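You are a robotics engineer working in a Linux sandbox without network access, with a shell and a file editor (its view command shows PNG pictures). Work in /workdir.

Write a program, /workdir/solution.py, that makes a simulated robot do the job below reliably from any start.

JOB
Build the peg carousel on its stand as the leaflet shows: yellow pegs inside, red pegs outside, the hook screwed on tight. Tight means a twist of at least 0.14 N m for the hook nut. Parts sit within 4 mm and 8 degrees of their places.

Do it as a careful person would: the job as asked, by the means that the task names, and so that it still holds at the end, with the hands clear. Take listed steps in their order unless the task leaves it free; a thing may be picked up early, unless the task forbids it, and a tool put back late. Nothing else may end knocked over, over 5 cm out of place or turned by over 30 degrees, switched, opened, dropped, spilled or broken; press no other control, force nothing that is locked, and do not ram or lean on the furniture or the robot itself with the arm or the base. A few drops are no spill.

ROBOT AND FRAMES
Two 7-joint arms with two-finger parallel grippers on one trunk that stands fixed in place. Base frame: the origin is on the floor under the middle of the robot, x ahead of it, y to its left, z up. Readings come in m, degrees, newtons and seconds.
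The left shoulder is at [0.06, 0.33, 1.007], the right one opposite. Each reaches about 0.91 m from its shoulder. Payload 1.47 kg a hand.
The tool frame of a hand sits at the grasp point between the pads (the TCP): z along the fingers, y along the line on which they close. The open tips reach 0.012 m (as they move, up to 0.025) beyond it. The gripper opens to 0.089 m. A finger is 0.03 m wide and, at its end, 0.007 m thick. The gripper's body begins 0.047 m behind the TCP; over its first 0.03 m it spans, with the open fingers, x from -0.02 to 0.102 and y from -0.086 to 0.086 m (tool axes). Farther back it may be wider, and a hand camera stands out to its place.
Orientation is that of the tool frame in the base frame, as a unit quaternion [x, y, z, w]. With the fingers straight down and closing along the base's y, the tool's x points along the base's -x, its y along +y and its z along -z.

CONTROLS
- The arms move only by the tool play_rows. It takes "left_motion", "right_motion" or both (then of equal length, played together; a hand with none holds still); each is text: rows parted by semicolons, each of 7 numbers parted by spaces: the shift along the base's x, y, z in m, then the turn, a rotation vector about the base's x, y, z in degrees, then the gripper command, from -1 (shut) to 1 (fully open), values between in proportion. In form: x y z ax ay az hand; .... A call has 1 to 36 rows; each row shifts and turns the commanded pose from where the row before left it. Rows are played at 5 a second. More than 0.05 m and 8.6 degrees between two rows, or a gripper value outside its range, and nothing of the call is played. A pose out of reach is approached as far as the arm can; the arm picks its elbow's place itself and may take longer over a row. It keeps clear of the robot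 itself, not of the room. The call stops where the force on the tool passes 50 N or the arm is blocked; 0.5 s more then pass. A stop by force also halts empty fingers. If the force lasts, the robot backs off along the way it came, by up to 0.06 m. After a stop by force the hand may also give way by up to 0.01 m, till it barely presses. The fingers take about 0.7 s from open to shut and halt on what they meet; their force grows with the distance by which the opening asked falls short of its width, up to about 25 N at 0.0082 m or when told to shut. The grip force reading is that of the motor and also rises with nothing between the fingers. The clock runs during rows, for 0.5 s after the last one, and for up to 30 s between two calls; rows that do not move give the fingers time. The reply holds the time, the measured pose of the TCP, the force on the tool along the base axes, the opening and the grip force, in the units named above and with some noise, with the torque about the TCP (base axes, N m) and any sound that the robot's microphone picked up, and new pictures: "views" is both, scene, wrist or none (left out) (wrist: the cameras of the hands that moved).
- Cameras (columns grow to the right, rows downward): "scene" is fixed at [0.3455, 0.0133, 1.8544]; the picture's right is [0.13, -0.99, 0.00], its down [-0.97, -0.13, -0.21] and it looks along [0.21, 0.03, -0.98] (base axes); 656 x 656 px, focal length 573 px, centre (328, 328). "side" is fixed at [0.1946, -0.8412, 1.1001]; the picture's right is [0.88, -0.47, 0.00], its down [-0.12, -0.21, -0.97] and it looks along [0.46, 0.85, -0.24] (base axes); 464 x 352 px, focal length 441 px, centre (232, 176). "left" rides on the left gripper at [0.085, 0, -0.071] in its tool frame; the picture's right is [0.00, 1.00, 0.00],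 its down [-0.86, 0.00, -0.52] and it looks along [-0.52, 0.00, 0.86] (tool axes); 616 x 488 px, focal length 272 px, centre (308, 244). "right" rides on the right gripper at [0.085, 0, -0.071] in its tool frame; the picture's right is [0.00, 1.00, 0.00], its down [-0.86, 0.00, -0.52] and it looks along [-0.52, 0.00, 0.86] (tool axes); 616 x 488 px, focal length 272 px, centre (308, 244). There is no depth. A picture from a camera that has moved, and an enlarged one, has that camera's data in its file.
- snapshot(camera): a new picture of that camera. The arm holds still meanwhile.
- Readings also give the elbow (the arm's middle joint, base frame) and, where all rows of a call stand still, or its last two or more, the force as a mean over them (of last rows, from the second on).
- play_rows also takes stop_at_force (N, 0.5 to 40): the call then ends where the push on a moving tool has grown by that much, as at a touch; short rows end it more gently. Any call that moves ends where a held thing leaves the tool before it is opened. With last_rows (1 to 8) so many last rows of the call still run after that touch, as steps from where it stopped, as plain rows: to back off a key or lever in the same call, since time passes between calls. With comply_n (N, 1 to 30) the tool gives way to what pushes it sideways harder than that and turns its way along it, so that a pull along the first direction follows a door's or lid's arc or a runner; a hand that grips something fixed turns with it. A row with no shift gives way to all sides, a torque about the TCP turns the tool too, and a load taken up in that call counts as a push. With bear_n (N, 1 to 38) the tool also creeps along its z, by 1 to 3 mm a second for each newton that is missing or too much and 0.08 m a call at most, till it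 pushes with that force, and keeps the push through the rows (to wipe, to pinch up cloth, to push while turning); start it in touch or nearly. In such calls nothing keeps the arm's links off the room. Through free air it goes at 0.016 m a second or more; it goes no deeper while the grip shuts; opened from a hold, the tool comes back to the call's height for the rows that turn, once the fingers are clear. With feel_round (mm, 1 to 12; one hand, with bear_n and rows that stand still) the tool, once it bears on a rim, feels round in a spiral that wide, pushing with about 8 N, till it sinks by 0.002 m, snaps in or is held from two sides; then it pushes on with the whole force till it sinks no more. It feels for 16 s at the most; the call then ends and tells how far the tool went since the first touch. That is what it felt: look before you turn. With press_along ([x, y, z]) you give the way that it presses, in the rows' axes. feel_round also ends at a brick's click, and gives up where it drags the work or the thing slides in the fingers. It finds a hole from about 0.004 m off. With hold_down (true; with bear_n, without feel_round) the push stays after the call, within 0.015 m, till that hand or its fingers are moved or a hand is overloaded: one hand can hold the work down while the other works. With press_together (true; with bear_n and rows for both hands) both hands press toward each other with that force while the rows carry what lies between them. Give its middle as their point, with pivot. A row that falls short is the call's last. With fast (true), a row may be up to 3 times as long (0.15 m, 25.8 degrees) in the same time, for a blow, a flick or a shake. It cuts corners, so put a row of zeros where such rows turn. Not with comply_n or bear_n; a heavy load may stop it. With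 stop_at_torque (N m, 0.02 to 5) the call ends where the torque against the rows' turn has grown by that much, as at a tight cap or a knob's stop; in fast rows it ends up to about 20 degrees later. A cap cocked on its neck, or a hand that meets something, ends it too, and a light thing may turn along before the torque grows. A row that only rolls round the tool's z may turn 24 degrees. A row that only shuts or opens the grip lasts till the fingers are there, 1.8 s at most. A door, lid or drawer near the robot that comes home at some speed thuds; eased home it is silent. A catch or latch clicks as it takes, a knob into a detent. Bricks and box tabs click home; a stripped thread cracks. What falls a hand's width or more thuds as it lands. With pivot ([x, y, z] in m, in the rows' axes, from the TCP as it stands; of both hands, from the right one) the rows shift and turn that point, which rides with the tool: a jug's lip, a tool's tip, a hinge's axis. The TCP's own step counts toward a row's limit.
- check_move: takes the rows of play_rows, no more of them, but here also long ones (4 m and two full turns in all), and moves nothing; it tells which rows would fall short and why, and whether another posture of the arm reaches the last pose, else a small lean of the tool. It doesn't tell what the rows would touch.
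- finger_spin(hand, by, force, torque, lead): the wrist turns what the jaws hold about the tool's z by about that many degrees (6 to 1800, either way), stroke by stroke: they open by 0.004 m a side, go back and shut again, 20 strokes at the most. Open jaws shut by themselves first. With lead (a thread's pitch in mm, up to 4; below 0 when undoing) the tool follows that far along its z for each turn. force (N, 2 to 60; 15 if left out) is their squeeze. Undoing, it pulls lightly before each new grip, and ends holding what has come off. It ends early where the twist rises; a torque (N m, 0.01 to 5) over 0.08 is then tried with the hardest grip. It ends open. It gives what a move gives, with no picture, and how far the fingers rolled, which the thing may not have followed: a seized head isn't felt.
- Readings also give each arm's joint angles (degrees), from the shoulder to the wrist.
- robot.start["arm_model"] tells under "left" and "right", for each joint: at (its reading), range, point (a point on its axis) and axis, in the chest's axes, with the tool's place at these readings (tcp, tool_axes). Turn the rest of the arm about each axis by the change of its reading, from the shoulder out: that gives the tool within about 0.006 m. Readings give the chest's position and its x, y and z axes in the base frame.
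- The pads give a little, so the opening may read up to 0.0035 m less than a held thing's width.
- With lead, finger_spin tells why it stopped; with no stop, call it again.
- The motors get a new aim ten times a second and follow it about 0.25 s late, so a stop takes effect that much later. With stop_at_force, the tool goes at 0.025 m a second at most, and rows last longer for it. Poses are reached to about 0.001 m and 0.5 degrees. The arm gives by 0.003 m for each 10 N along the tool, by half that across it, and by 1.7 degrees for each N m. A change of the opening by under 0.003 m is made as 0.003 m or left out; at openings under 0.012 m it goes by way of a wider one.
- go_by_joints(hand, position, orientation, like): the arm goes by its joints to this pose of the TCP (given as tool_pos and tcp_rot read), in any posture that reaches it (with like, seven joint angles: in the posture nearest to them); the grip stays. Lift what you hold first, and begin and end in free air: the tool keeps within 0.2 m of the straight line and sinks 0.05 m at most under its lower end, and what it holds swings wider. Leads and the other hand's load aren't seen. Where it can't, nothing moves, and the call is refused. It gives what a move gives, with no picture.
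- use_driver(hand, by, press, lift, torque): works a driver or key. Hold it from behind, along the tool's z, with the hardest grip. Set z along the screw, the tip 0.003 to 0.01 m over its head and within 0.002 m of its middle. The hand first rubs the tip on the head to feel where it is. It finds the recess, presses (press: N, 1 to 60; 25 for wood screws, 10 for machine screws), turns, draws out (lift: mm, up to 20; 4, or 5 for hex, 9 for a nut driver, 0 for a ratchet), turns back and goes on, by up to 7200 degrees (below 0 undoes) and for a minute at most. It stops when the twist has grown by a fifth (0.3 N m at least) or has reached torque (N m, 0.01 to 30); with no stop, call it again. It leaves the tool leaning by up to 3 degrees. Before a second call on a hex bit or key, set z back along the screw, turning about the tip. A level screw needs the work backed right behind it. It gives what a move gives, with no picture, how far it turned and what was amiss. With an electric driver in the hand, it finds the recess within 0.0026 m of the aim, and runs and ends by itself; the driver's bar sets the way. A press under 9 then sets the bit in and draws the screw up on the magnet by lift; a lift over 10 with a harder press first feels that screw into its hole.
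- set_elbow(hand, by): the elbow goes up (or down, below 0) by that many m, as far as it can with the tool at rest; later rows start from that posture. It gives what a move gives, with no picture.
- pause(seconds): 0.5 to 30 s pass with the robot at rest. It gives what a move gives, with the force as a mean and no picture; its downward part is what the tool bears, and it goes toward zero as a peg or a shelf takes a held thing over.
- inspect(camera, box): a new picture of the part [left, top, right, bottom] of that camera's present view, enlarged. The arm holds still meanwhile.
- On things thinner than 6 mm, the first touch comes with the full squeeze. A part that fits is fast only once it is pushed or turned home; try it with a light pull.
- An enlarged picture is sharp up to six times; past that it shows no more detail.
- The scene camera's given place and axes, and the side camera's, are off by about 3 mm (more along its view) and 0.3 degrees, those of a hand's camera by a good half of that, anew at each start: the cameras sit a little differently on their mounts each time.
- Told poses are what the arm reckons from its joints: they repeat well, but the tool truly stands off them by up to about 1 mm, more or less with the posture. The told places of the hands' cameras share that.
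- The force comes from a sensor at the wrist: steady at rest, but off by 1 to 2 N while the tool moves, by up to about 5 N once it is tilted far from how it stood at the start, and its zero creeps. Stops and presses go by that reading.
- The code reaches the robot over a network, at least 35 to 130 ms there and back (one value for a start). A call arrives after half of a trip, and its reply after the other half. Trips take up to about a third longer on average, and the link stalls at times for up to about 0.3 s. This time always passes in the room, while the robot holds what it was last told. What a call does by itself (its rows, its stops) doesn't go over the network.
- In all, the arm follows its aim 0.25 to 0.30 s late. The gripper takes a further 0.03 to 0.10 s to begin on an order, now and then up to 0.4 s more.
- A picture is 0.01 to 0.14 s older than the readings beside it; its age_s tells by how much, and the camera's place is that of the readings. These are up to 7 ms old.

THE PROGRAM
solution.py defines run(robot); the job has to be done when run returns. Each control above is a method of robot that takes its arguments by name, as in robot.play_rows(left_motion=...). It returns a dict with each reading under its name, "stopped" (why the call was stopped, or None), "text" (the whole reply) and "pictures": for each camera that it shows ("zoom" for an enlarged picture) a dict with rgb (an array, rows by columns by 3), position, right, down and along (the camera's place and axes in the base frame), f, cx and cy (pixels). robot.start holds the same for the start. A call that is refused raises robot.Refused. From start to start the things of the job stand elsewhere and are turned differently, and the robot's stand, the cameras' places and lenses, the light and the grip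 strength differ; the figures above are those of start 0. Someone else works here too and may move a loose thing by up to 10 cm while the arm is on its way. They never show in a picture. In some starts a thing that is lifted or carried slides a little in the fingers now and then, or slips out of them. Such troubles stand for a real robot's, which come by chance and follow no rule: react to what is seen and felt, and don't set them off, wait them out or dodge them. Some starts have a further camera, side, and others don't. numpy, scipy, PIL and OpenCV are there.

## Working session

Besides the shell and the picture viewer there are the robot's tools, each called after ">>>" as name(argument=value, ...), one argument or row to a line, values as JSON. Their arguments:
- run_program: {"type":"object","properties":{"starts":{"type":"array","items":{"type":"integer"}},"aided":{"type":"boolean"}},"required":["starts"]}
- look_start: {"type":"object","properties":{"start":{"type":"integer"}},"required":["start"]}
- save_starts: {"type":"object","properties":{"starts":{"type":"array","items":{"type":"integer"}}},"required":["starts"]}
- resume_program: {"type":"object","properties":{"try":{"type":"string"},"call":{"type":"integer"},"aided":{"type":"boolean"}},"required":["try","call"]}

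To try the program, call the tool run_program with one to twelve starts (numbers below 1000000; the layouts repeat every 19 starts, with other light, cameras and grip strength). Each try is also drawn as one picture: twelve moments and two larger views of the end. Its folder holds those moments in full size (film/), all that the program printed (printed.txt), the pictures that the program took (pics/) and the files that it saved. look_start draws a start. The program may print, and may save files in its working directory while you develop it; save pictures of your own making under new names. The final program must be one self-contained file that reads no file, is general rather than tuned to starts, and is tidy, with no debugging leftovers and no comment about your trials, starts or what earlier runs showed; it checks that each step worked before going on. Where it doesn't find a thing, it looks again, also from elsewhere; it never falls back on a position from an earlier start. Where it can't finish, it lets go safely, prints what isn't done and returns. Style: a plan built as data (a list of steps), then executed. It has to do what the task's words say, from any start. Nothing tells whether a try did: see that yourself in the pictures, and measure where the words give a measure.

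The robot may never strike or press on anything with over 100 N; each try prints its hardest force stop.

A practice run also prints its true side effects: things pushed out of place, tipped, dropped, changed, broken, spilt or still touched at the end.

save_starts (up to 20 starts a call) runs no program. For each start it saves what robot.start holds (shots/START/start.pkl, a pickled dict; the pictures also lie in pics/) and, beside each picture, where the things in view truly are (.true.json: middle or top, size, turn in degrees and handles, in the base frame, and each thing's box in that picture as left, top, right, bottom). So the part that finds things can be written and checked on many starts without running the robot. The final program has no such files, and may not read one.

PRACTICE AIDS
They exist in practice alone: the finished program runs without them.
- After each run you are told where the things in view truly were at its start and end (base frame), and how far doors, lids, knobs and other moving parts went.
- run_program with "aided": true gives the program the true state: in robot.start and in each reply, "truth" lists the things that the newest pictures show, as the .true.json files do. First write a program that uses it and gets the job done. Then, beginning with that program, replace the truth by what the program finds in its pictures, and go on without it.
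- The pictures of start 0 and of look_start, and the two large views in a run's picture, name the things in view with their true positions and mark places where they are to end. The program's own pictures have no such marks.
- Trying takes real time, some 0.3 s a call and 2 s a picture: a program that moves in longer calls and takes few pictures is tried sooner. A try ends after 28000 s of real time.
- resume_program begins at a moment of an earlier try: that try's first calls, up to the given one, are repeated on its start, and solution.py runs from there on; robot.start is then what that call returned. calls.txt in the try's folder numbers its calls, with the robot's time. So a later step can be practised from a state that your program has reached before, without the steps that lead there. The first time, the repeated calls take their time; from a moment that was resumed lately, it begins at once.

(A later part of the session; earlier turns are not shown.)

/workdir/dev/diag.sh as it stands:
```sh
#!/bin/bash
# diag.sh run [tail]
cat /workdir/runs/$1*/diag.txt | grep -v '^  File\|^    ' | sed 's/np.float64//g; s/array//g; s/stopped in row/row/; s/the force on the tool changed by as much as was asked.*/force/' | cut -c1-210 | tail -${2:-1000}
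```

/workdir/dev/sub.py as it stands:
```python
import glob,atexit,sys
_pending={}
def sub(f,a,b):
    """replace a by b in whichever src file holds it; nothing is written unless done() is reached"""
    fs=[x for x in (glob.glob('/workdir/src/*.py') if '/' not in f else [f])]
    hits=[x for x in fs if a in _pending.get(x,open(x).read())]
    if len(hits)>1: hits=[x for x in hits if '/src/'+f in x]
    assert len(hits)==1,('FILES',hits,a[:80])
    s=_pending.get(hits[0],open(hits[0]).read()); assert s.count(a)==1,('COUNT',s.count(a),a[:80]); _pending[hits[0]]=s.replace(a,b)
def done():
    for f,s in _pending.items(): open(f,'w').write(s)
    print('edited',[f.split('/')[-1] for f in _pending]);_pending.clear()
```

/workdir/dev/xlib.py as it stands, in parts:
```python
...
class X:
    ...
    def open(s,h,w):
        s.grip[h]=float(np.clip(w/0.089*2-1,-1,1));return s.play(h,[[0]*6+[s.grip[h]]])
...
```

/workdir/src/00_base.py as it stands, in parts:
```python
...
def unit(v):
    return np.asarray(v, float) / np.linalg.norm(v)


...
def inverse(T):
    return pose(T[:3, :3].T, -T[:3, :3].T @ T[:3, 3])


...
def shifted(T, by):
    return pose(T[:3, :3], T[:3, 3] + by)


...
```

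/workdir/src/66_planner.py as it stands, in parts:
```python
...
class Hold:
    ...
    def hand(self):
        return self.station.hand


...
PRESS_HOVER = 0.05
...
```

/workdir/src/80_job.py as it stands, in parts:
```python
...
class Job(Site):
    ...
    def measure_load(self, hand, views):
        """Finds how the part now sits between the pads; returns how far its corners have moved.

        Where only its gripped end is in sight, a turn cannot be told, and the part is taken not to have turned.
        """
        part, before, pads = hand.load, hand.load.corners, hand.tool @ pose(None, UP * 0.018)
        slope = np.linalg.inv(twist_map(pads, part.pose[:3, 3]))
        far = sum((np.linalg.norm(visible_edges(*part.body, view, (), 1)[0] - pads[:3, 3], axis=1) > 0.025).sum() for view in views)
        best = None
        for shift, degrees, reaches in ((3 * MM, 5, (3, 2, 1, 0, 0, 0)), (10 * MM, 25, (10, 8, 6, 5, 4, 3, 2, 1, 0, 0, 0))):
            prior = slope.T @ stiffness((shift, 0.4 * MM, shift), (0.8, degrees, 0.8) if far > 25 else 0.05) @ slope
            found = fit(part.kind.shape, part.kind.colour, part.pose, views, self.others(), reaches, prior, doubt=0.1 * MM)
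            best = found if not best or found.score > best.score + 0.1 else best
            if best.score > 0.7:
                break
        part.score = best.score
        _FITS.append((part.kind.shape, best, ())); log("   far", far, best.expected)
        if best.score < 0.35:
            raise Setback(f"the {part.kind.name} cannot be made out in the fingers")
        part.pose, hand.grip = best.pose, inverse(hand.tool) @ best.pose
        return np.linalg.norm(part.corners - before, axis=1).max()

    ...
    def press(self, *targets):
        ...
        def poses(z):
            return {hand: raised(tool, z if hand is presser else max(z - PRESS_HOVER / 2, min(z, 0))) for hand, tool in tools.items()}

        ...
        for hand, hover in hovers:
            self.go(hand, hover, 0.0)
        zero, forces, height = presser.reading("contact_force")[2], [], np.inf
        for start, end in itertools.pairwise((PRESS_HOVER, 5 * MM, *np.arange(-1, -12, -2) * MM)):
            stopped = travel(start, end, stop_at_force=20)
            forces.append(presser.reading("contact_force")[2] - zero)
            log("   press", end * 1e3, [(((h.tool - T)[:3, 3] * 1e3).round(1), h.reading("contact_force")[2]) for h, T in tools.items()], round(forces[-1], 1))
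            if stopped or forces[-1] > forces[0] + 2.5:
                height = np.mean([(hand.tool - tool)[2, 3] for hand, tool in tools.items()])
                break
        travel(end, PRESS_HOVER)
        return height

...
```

>>> resume_program(
  try="023_start0",
  call=282,
  aided=true,
)

```text
start 0: the program ran to its end; ended at 885 s after 174 calls; force stops 0; side effects: none; picture: runs/032_start0/film.png
truly, at the start (base frame, m): carousel arm middle [0.788, 0.211, 0.756], turned 65.0 degrees; hanging peg middle [0.485, -0.372, 0.77], turned -31.0 degrees; hanging peg middle [0.663, -0.309, 0.779], turned 42.0 degrees; carousel arm middle [0.531, 0.239, 0.754], turned 161.0 degrees; hanging peg middle [0.718, -0.161, 0.779], turned -52.0 degrees; hanging peg middle [0.737, -0.261, 0.779], turned 159.0 degrees; carousel arm middle [0.712, 0.311, 0.771], turned 6.0 degrees; hanging peg middle [0.62, -0.43, 0.779], turned -54.0 degrees; hanging peg middle [0.523, -0.034, 0.779], turned 48.0 degrees; carousel arm middle [0.675, 0.258, 0.768], turned 0.0 degrees; hanging peg middle [0.58, -0.419, 0.779], turned -84.0 degrees; hanging peg middle [0.542, -0.294, 0.779], turned 74.0 degrees; carousel arm middle [0.613, 0.421, 0.756], turned 172.0 degrees; hanging peg middle [0.732, -0.113, 0.779], turned 92.0 degrees; hanging peg middle [0.744, -0.329, 0.779], turned -150.0 degrees; carousel arm middle [0.626, 0.107, 0.756], turned 12.0 degrees
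truly, at the end (base frame, m): carousel arm middle [0.615, -0.047, 0.815], turned -150.0 degrees; hanging peg middle [0.485, -0.372, 0.77], turned -31.0 degrees; hanging peg middle [0.663, -0.309, 0.779], turned 42.0 degrees; carousel arm middle [0.616, 0.028, 0.815], turned 149.0 degrees; hanging peg middle [0.614, -0.048, 0.811], turned -150.0 degrees; hanging peg middle [0.575, 0.053, 0.811], turned -30.0 degrees; carousel arm middle [0.68, -0.084, 0.815], turned -90.0 degrees; hanging peg middle [0.62, -0.43, 0.779], turned -54.0 degrees; hanging peg middle [0.523, -0.034, 0.779], turned 48.0 degrees; carousel arm middle [0.681, 0.065, 0.815], turned 89.0 degrees; hanging peg middle [0.58, -0.419, 0.779], turned -84.0 degrees; hanging peg middle [0.787, 0.049, 0.811], turned 29.0 degrees; carousel arm middle [0.744, -0.048, 0.815], turned -31.0 degrees; hanging peg middle [0.747, 0.027, 0.811], turned 30.0 degrees; hanging peg middle [0.744, -0.329, 0.779], turned -150.0 degrees; carousel arm middle [0.745, 0.026, 0.815], turned 29.0 degrees
The carousel is built.
real 501 s, cpu 17 s, calls 457
```

```bash
cd /workdir && dev/diag.sh 032 | grep -v "^\S* \S*    \(refit\|seized\|host\)" | grep -v "CK\|bench\|tighten" | cut -c1-150
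```

```text
[284 582] level
[286 588]    star [0.86, 0.86, 0.86, 0.86, 0.86, 0.86, 0.86, 0.86, 0.86] 785 [-0.1  2.5  1.2  0.6  0.1 -0.3]
[288 596]    stop: row 10 (left hand): force
[289 596] TILT -0.002300195612801925 ('tilt 1.5 z 0.0 n6', 'gap', [])
[291 597] TILT ('tilt 0.0 z -0.0 n6', 'gap', [])
[291 597] level
[293 600]    star [0.83, 0.83, 0.84, 0.83, 0.83, 0.83, 0.83, 0.83, 0.83] 787 [ 0.4  2.2  0.8  0.5 -0.3  1.1]
[294 600] LEVEL ('tilt 0.0 z -0.0 n6', 'gap', [])
[297 615]    stop: row 10 (right hand): force
[298 615] TILT -0.003200195612801937 ('tilt 2.2 z -0.1 n6', 'gap', [])
[300 617] TILT ('tilt 0.0 z -0.0 n6', 'gap', [])
[300 617] level
[303 627]    star [0.85, 0.86, 0.85, 0.85, 0.85, 0.85, 0.84, 0.84, 0.83] 793 [ 0.5  2.6  0.6  0.4 -0.2  0.7]
[304 627] LEVEL ('tilt 0.0 z -0.0 n6', 'gap', [])
[304 627] plan ('yellow peg', ([ 0.733, -0.113,  0.798]), ([-88.,   0.,   0.]), 'r [0, 0, 6] ax1 f1 p30 op14 lean30 c0.9', '->', 28, 'r [0, 0, 6] ax1 
[313 651]    far 6 22
[313 651]    in hand 0.48 [ 0.5  0.   0.8  0.  -0.  -0. ]
[314 653]    lined up 0.84 [ 2.4  2.   0.  -0.2  0.1  0.2] left [ 0.9 -0.3 56.4 -0.5 -0.1  0.1]
[315 654] DELIBERATE
[317 656]    stop: row 8 (right hand): force
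[317 656]    lowered, left 50.3 [0.  0.6 1.4] [-0.06 -0.01 -0.05]
[320 657]    TRUE False ('tilt 0.0 z -0.0 n6', 'gap', [(54.5)])
[322 662]    far 56 83
[322 662]    in hand 0.88 [ 1.  -0.3  1.1  0.4 -0.2  0.1]
[324 666]    far 6 24
[324 666]    in hand 0.79 [-5.4  0.3  2.3 -0.  -0.   0. ]
[326 667]    far 6 24
[326 667]    in hand 0.59 [ 0.1  0.1  0.1 -0.  -0.  -0. ]
[327 669]    lined up 0.75 [ 2.4  1.8 -0.1 -0.2  0.   0.1] left [ 0.7 -1.  56.7  0.2  0.1 -0.5]
[329 671]    lowered, left 41.8 [-0.4 -0.2  0.4] [-0.02  0.   -0.02]
[330 671]    unlike [ 5.8 18.  27.1 29.8 31.9] 2354
[331 674]    lowered, left 20.5 [-0.6 -0.1  0. ] [-0.05  0.01 -0.04]
[332 674]    unlike [14.4 31.7 36.6 34.2 35.7] 2294
[333 674]    TRUE True ('tilt 0.0 z -0.0 n6', 'gap', [(23.5)])
[336 677]    check yellow peg [0.56, 0.89] 50 beside 2.0 proud 12.8 askew 3.3
[339 690]    press 5.0 [(([0.5, 0.4, 6.7]), (1.2)), (([-0. ,  0.2,  0.4]), (1.4))] 2.2
[340 692]    press -1.0 [(([ 0.2, -0.4,  0.6]), (3.0)), (([-0. , -0. , -0.7]), (1.5))] 4.0
[341 692]    press -3.0 [(([ 0.5, -0.4, -0.9]), (5.6)), (([-0.5,  0.4, -2.2]), (3.3))] 6.6
[342 697]    pressed to -1.6
[343 697]    TRUE ('tilt 0.0 z 0.0 n6', 'gap', [(-0.5)])
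[343 697] plan ('yellow peg', ([ 0.719, -0.161,  0.798]), ([-52.,   0.,   0.]), 'r [0, 0, 6] ax1 f1 p0 op14 lean0 c0.4', '->', -151, 'r [0, 0, 6] ax1 
[352 717]    far 46 87
[352 717]    in hand 0.87 [-0.6  0.8  0.7  0.1  0.6  0.4]
[353 718]    lined up 0.78 [ 0.2 -1.2  1.2 -0.3 -1.1 -1. ] left [-0.9  0.1 57.3 -0.2  0.3 -0.3]
[354 720] DELIBERATE
[356 722]    stop: row 8 (right hand): force
[356 722]    lowered, left 47.9 [0.  0.  1.4] [-0.03  0.04 -0.01]
[359 723]    TRUE False ('tilt 0.0 z -0.0 n6', 'gap', [(56.5), (-0.5)])
[360 723]    far 47 104
[360 723]    in hand 0.80 [ 0.8  0.3 -0.2  0.1 -0.3  0. ]
[362 725]    lined up 0.91 [-0.   0.5  0.8 -0.4 -0.8  0.1] left [-1.7 -0.6 56.9 -0.2  0.2  0.1]
[364 728]    lowered, left 41.4 [ 0.2  0.1 -0.6] [-0.06  0.05 -0.01]
[365 728]    unlike [12.7 26.4 33.9 38.8 42. ] 3080
[366 731]    lowered, left 20.7 [ 0.  -0.3  0.5] [-0.02  0.06 -0.02]
[367 731]    unlike [13.9 32.9 40.6 43.9 45.3] 2309
[368 731]    TRUE True ('tilt 0.0 z 0.0 n6', 'gap', [(19.5), (-0.5)])
[371 734]    check yellow peg [0.87] 79 beside 0.5 proud 15.5 askew 0.8
[374 746]    press 5.0 [(([0.1, 0.4, 7.3]), (3.6)), (([ 0.1, -0.2,  1.1]), (-0.3))] 3.6
[375 747]    press -1.0 [(([ 0.4,  0.6, -0.4]), (3.9)), (([ 0.8,  0.5, -0.6]), (0.8))] 3.9
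[376 748]    press -3.0 [(([ 0.1, -0.1, -1.6]), (6.4)), (([ 0.3,  0. , -1.6]), (1.7))] 6.4
[377 752]    pressed to -1.6
[378 752]    TRUE ('tilt 0.0 z 0.0 n6', 'gap', [(-0.5), (-0.5)])
[378 752] plan ('red peg', ([ 0.542, -0.295,  0.799]), ([74., -0.,  0.]), 'r [0, 0, 6] ax1 f-1 p30 op14 lean30 c0.7', '->', 27, 'r [0, 0, 6] ax1 f-1 p
[387 772]    far 6 21
[387 772]    in hand 0.73 [-0.4  0.   0.4  0.  -0.  -0. ]
[388 773]    lined up 0.07 [-0.4  0.9  0.4  0.  -0.1  1.3] left [-0.5  0.6 57.2 -0.   0.  -0.2]
[389 774] DELIBERATE
[391 777]    lowered, left 43.4 [0.5 0.  1.5] [-0.06  0.01 -0.04]
[392 777]    unlike [33.3 28.3 23.1 19.3 15.7] 1372
[394 778]    TRUE False ('tilt 0.0 z 0.0 n6', 'gap', [(-0.5), (51.5), (-0.5)])
[396 783]    far 28 43
[396 783]    in hand 0.67 [-0.9 -0.2  2.9  0.6 -0.7  0.3]
[398 787]    far 6 23
[398 787]    in hand 0.79 [ 1.2  0.3 -3.4 -0.   0.   0.1]
[401 790]    lined up 0.15 [ 0.  -1.1  0.6  0.1 -0.2  0.2] left [-0.7  0.4 56.9  0.2 -0.2 -0. ]
[403 792]    lowered, left 42.2 [-0.5 -0.2  0.3] [-0.06  0.06 -0.02]
[404 792]    unlike [12.9 17.1 20.1 22.4 24.7] 1410
[405 795]    lowered, left 19.1 [0.1 0.1 0. ] [-0.07  0.04 -0.04]
[406 795]    unlike [16.1 16.9 23.9 28.3 30.2] 1115
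[407 795]    TRUE True ('tilt 1.4 z 0.2 n6', 'gap', [(0.4), (18.4), (0.2)])
[410 799]    check red peg [0.91] 50 beside 0.3 proud 14.3 askew 1.1
[413 811]    press 5.0 [(([0.2, 0.1, 7.5]), (2.8)), (([0.3, 0.8, 0.8]), (2.0))] 3.3
[414 812]    press -1.0 [(([-0.2, -0.2, -0.7]), (2.8)), (([ 0.2, -0.7, -0.5]), (2.9))] 3.3
[415 813]    press -3.0 [(([ 0.1, -0.6, -2.4]), (3.8)), (([-0.1, -0.3, -2. ]), (5.2))] 4.3
[416 814]    press -5.0 [(([-0. , -0.5, -3.5]), (4.4)), (([-0.1, -0.1, -3. ]), (7.8))] 4.9
[417 815]    press -7.0 [(([ 0.3, -0.5, -5.2]), (6.4)), (([ 0.3, -0.3, -4. ]), (13.9))] 6.9
[418 820]    pressed to -4.6
[419 820]    TRUE ('tilt 0.0 z 0.0 n6', 'gap', [(-0.5), (-0.5), (-0.5)])
[419 820] plan ('red peg', ([ 0.737, -0.262,  0.799]), ([-21.,   0.,  -0.]), 'r [0, 0, 6] ax1 f-1 p15 op14 lean15 c0.3', '->', 149, 'r [0, 0, 6] ax1 f
[428 840]    far 38 74
[428 840]    in hand 0.94 [-2.1 -0.2 -0.2 -0.1  0.2 -0.2]
[429 842]    lined up 0.07 [-0.7 -1.2  1.7  0.3 -0.6 -0.6] left [-1.  -0.4 56.3 -0.2  0.2 -0.1]
[430 843] DELIBERATE
[432 845]    lowered, left 42.4 [-0.4 -0.2  0.8] [0.02 0.03 0.  ]
[433 845]    unlike [49.5 36.2 24.5 16.2 10.1] 1882
[435 847]    TRUE False ('tilt 0.0 z 0.0 n6', 'gap', [(-0.5), (55.5), (-0.5), (-0.5)])
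[437 851]    far 19 39
[437 851]    in hand 0.48 [ 1.7 -0.3  4.3  0.  -0.   0. ]
[439 855]    far 43 74
[439 855]    in hand 0.94 [-1.7 -0.1 -3.4 -0.3  0.2  0.2]
[440 856]    lined up 0.94 [-2.7  0.9  1.9  0.3 -0.7  0.2] left [-0.6  0.2 57.5 -0.1 -0.4 -0.2]
[442 858]    lowered, left 41.8 [-0.3  0.1  0.4] [-0.02  0.01  0.  ]
[443 858]    unlike [ 9.2 15.5 20.4 24.5 29.7] 2053
[444 861]    lowered, left 19.9 [ 0.2 -0.1 -0.5] [0.   0.06 0.  ]
[445 861]    unlike [14.9 24.2 36.6 43.5 44.5] 1846
[446 861]    TRUE True ('tilt 0.0 z 0.0 n6', 'gap', [(-0.5), (19.5), (-0.5), (-0.5)])
[449 864]    check red peg [0.7, 0.48, 0.31] 59 beside 1.2 proud 21.3 askew 1.4
[452 878]    press 5.0 [(([-0.1, -0. ,  6.2]), (1.6)), (([0.3, 0.7, 0.6]), (1.4))] 2.0
[453 879]    press -1.0 [(([-0.2, -0. , -1. ]), (2.1)), (([ 0.1, -0.4, -0.3]), (2.3))] 2.5
[454 880]    press -3.0 [(([-0.2,  0.2, -2.4]), (3.5)), (([ 0.5, -0.3, -1.3]), (4.3))] 3.9
[455 881]    press -5.0 [(([ 0.1, -0.3, -3.8]), (5.1)), (([ 0.6, -0.4, -2. ]), (6.6))] 5.5
[456 885]    pressed to -2.9
[457 885]    TRUE ('tilt 0.0 z 0.0 n6', 'gap', [(-0.5), (-0.5), (-0.5), (-0.5)])
```

```bash
cd /workdir && cat > /tmp/e3.py <<'E'
exec(open('dev/sub.py').read())
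sub('80','''        part.pose, hand.grip = best.pose, inverse(hand.tool) @ best.pose
''','''        sight = unit(pads[:3, 3] - views[0].eye) * (far <= 25)
        part.pose = shifted(best.pose, sight * (sight @ (part.pose - best.pose)[:3, 3]))
        hand.grip = inverse(hand.tool) @ part.pose
''')
sub('80','''        Where only its gripped end is in sight, a turn cannot be told, and the part is taken not to have turned.''',
'''        Where only its gripped end is in sight, neither a turn nor a slide along the line of sight can be told.''')
sub('80','max(z - PRESS_HOVER / 2, min(z, 0))','max(z - PRESS_HOVER / 2, min(z / 2, 0))')
sub('80','''np.mean([(hand.tool - tool)[2, 3] for hand, tool in tools.items()])''','''np.mean([(hand.tool - tool)[2, 3] for hand, tool in tools.items()])''')
done()
E
python /tmp/e3.py; dev/diag.sh 030 14; ls runs/030_start0/ck | sort -n | tail -3; tail -2 runs/030_start0/calls.txt | cut -c1-150
```

```text
edited ['80_job.py']
[1141 1743] survey arm[] yellow peg[] red peg[73] hook[]
[1141 1743] CK 1140 survey
[1141 1743] park red peg [0.779 0.052 0.854]
[1141 1743] CK 1140 parked False
[1141 1743] park red peg [0.779 0.052 0.854]
[1141 1743] CK 1140 parked False
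[1141 1743] tighten
[1141 1743] CK 1140 tighten
[1141 1743] plan None 0.1s
[1141 1743] plan None 0.1s
[1141 1743] free
[1141 1743] park red peg [0.779 0.052 0.854]
[1141 1743] CK 1140 parked False
[1141 1743] SETBACK in free : no red peg is within reach
1128.pk
1134.pk
1140.pk
1139 1747.9 s inspect
1140 1748.0 s inspect
```

```bash
cd /workdir && ls && ls src dev runs | head -100 && wc -l src/* && cat dev/build.sh && cat dev/hook.py
```

```text
bak
dev
pics
runs
shots
solution.py
src
start0
dev:
build.sh
col.pkl
common.py
diag.sh
dimfit.py
dims0.py
dims1.py
dims2.py
fits.py
grid.py
hook.py
hubs.pkl
kin0.py
m0.png
m1.png
mont.py
ortho_all.py
p0.pkl
p1.pkl
pick.py
resume.json
sub.py
t_cal.py
t_cal2.py
t_cmd.py
t_dbg.py
t_dbg2.py
t_dbg3.py
t_hook.py
t_hookdim.py
t_hub.py
t_kin.py
t_pair.py
t_plan.py
t_plan2.py
t_star.py
x1.py
x10.py
x11.py
x12.py
x13.py
x2.py
x3.py
x4.py
x5.py
x6.py
x7.py
x8.py
x9.py
xlib.py
xt.py

runs:
002_start0
003_start0
004_start0
005_start0
006_start0
007_start0
008_start14
008_start16
008_start17
008_start2
008_start6
008_start7
009_start0
010_start0
011_start0
013_start0
014_start0
015_start0
016_start0
017_start0
018_start0
019_start0
020_start0
021_start0
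023_start0
024_start0
025_start0
026_start0
027_start0
028_start0
029_start0
030_start0
031_start0
032_start0

src:
00_base.py
10_shapes.py
12_bodies.py
20_vision.py
30_kinematics.py
40_clutter.py
50_robot.py
60_bench.py
62_kinds.py
64_survey.py
   126 src/00_base.py
   149 src/10_shapes.py
    51 src/12_bodies.py
   307 src/20_vision.py
    76 src/30_kinematics.py
    59 src/40_clutter.py
   244 src/50_robot.py
    39 src/60_bench.py
   112 src/62_kinds.py
   160 src/64_survey.py
   252 src/66_planner.py
   247 src/70_site.py
   516 src/80_job.py
    41 src/90_run.py
  2379 total
#!/bin/bash
# build.sh [experiment files...]  -> solution.py with the dev hook;  RESUME="run n" to start from a checkpoint
cd /workdir && rm -f dev/resume.json
[ -n "$RESUME" ] && python -c "import json;d,n='$RESUME'.split();json.dump([d,int(n)],open('dev/resume.json','w'))"
cat src/*.py "$@" dev/hook.py > solution.py && python -c "import ast;ast.parse(open('solution.py').read())"


# ======== dev only
import pickle as _pk, time as _tm, sys as _sys, os as _os, json as _js, traceback as _tb
np.set_printoptions(precision=4,suppress=True,linewidth=170)
_LOG=None
def log(*a):
    global _LOG
    if _LOG is None: _LOG=open('diag.txt','w')
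    print('[%d %.0f]'%(REC.n,REC.t),*a,file=_LOG,flush=True)
class _Rec:
    def __init__(s,r,start,n):
        s.r=r;s.start=start;s.Refused=r.Refused;s.f=open('log.pk','wb');s.n=n;s.t=0;s.t0=_tm.time();s.w('start',{},start)
    def w(s,name,k,rep):
        rep={a:b for a,b in rep.items() if a!='truth'};s.t=rep.get('t',s.t)
        if name!='start' and 'pictures' in rep: rep['pictures']={c:dict(p,rgb=cv2.imencode('.jpg',p['rgb'],[1,97,cv2.IMWRITE_JPEG_SAMPLING_FACTOR,cv2.IMWRITE_JPEG_SAMPLING_FACTOR_444])[1]) for c,p in rep['pictures'].items()}
        _pk.dump((s.n,name,k,rep,_tm.time()-s.t0),s.f);s.f.flush();s.n+=1
    def __getattr__(s,name):
        def f(**k):
            try: rep=getattr(s.r,name)(**k)
            except s.Refused as e: log('REFUSED',name,e);raise
            s.w(name,k,rep)
            if rep.get('stopped'): log('   stop:',str(rep['stopped'])[:150])
            snd=[l for l in rep.get('text','').split('\n') if 'sound' in l.lower() or 'heard' in l.lower()]
            if snd: log('   sound:',snd)
            return rep
        return f
def ypr(T): return np.round(Rotation.from_matrix(T[:3,:3]).as_euler('ZYX',degrees=True),1)
def tw(A,B): return (np.r_[(inverse(A)@B)[:3,3]*1e3,np.degrees(Rotation.from_matrix(A[:3,:3].T@B[:3,:3]).as_rotvec())]).round(1)
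def show(h): return '%s %s ax%s f%d p%d op%d lean%.0f c%.1f'%(h.hand.name[0],np.round(h.grip.family[0]).astype(int).tolist(),np.argmax(np.abs(h.grip.family[1])),h.grip.family[2],h.grip.family[3],h.opening-h.grip.width,lean(-(h.station.pose@inverse(h.grip.pose))[:3,2]),h.cost)
def _cams(j): return [j.rig.scene]+[h.camera for h in j.hands]
def _pt(p): return p and (p.kind.name,p.pose,p.score)
def save(j,tag):
    _os.makedirs('ck',exist_ok=True)
    _pk.dump(dict(hubpart=j.hub.part.pose,hub=j.bench.hub,mat=j.bench.mat,mounts=[(c.mount.offset,c.mount.grey) for c in _cams(j)],loose=[_pt(p) for p in j.loose],seats=[_pt(s.part) for s in j.seats],home=[s.home for s in j.seats],
        hands=[(h.asked,_pt(h.load),h.grip) for h in j.hands],missed=j.missed,tag=tag,extra={k:v for k,v in vars(j).items() if isinstance(v,(int,float,bool))}),open('ck/%d.pk'%(REC.n-1),'wb'));log('CK',REC.n-1,tag)
def restore(j,c):
    K={k.name:k for k in KINDS};P=lambda t:t and Part(K[t[0]],*t[1:])
    j.bench=Bench(c['hub'],c['mat']);j.hub.part=Part(HUBS,c.get('hubpart',c['hub']@pose(turn(-4))));j.loose=[P(t) for t in c['loose']];j.missed=c['missed'];vars(j).update(c['extra'])
    for s,t,h in zip(j.seats,c['seats'],c.get('home') or map(bool,c['seats'])): s.part,s.home=P(t),h
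    for cam,(o,g) in zip(_cams(j),c['mounts']): cam.mount.offset,cam.mount.grey=o,g
    for h,(a,p,g) in zip(j.hands,c['hands']): h.asked,h.load,h.grip=a,P(p),g
def _wrap(cls,name,before=None,after=None):
    f=getattr(cls,name,None)
    if f is None: return
    def g(s,*a,**k):
        x=before(s,*a) if before else None
        try: r=f(s,*a,**k)
        except Setback as e:
            if not hasattr(e,'seen'): e.seen=1;log('SETBACK in',name,':',e)
            raise
        if after: after(s,x,r,*a)
        return r
    setattr(cls,name,g)
_fit=fit;_FITS=[];_NF=[0]
def fit(*a,**k):
    f=_fit(*a,**k);_FITS[:]=_FITS[-3:]+[(a[0],f,a[4] if len(a)>4 else k.get('others',()))];return f
def shot(tag,n=1):
    _os.makedirs('fits',exist_ok=True);items=_FITS[-n:]
    for v in dict.fromkeys(s.view for _,f,_ in items for s in f.sightings):
        im=v.rgb[...,::-1].astype('u1').copy()
        for shape,f,others in items:
            for s in f.sightings:
                if s.view is v:
                    w,nn,o=visible_edges(shape,s.pose,v,others,1)
                    for p,k in zip(v.project(w)[0],o): cv2.circle(im,tuple(((p-.5)*16).astype(int)),12,(0,255,0) if k else (255,0,255),-1,cv2.LINE_AA,4)
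        cv2.putText(im,'%d %s '%(REC.n-1,tag)+' '.join('%.2f'%f.score for _,f,_ in items),(5,18),0,.6,(255,255,255),2)
        _NF[0]+=1;cv2.imwrite('fits/%04d_%s_%d.jpg'%(REC.n-1,tag,_NF[0]),im);break
def _refit(s,x,r,part,views,*a):
    if len(views)<3: log('   refit',part.kind.name,'%.2f'%part.score,_FITS[-1][1].expected,tw(x,_FITS[-1][1].pose));shot('refit')
def _instrument():
    _wrap(Job,'find_bench',None,lambda s,x,r:(log('bench',s.bench.hub[:3,3],ypr(s.bench.hub),(s.bench.mat-s.bench.hub)[:3,3]),save(s,'bench')))
    _wrap(Job,'survey',None,lambda s,x,r,*a:(log('survey',*[k.name+str(sorted(round(p.score*100) for p in s.loose if p.kind is k)) for k in KINDS]),save(s,'survey')))
    _wrap(Job,'look_around',lambda s,p:log('   look around',p.round(3)))
    _wrap(Job,'plan',lambda s,*a:_tm.time(),lambda s,x,r,*a:log('plan',r and (r.pick.station.target.kind.name,r.pick.station.pose[:3,3].round(3),ypr(r.pick.station.pose).round(),show(r.pick),'->',round(heading((r.place.station.pose-s.bench.hub)[:3,3])),show(r.place),[round(q.cost,1) for q in r.passes]),'%.1fs'%(_tm.time()-x)))
    _wrap(Job,'park',lambda s,p,*a:log('park',p.kind.name,p.pose[:3,3].round(3)),lambda s,x,r,*a:save(s,'parked %s'%r))
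    _wrap(Job,'refit',lambda s,p,*a:p.pose,_refit)
    _wrap(Job,'close_in',None,lambda s,x,r,h,*a:log('   seized %.1f'%(h.reading('opening')*1e3),h.reading('contact_force'),h.reading('grasp_force')))
    _wrap(Job,'pick');_wrap(Job,'go');_wrap(Job,'set_down')
    _wrap(Job,'hand_over',lambda s,*a:log('  pass'),lambda s,x,r,*a:save(s,'passed'))
    _wrap(Job,'measure_load',lambda s,h,v:h.grip,lambda s,x,r,h,v:(log('   in hand %.2f'%h.load.score,(twist_between(x,h.grip)*[1e3,1e3,1e3,57,57,57]).round(1)),shot('hand')))
    _wrap(Job,'line_up',lambda s,h,seat,twin,*a:seat.pose@twin,lambda s,x,r,h,*a:(log('   lined up %.2f'%_FITS[-1][1].score,tw(x,r),'left',tw(r,h.load.pose)),shot('line',2)))
    _wrap(Job,'lower',lambda s,h,*a:h.reading('contact_force'),lambda s,x,r,h,*a:log('   lowered, left %.1f'%(r*1e3),(h.reading('contact_force')-x).round(1),h.reading('torque')))
    _wrap(Job,'set_in',None,lambda s,x,r,*a:save(s,'set in'))
    _wrap(Job,'put_away',lambda s,*a:log('put away'));_wrap(Job,'free',lambda s,*a:log('free'));_wrap(Job,'fill');_wrap(Job,'settle',None,lambda s,x,r,*a:AIDED and log('   TRUE',truth(s)));_wrap(Job,'hang',None,lambda s,x,r,*a:AIDED and log('   TRUE',r,truth(s)));_wrap(Job,'press',None,lambda s,x,r,*a:log('   pressed to %.1f'%(r*1e3)))
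    for n in ('tighten','level','look_over'): _wrap(Job,n,lambda s,*a,n=n:log(n),lambda s,x,r,*a,n=n:save(s,n))
def truth(j):
    t=j.rig.call('snapshot',camera='scene').get('truth') or []
    if sum('arm' in x['name'] and x['centre'][2]>.8 for x in t)<3: return None
    hub=j.bench.hub[:3,3];P=np.array([x['centre'] for x in t if 'arm' in x['name'] and x['centre'][2]>.785])
    c=np.linalg.lstsq(np.c_[P[:,:2]-hub[:2],np.ones(len(P))],P[:,2],rcond=None)[0]
    out=[]
    for x in t:
        if 'peg' in x['name'] and x['centre'][2]>.79:
            p=np.array(x['centre']);out.append(round((p[2]+.0195-.016-np.r_[p[:2]-hub[:2],1]@c)*1e3,1))
    return 'tilt %.1f z %.1f n%d'%(np.degrees(np.hypot(*c[:2])),(c[2]-.815)*1e3,len(P)),'gap',out
_run=run;_NAMES={f:n for c in (Site,Job) for n,f in vars(c).items() if callable(f)}
def run(robot):
    global REC,AIDED
    AIDED='truth' in robot.start
    _instrument();PLAN[:]=[(a,getattr(Job,_NAMES[f]),*b) for a,f,*b in PLAN];start,n=robot.start,0
    if _os.path.exists('/workdir/dev/resume.json'):
        d,n=_js.load(open('/workdir/dev/resume.json'));first=_pk.load(open('/workdir/runs/%s/log.pk'%d,'rb'))[3]
        start={**first,**{k:v for k,v in robot.start.items() if k!='pictures'}};c=_pk.load(open('/workdir/runs/%s/ck/%d.pk'%(d,n),'rb'));init=Job.__init__
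        def again(s,r): init(s,r);restore(s,c)
        Job.__init__=again
    REC=_Rec(robot,start,n)
    try: _run(REC)
    except Exception: log(_tb.format_exc());raise
    finally: print('real %.0f s, cpu %.0f s, calls %d'%(_tm.time()-REC.t0,_tm.process_time(),REC.n))
```

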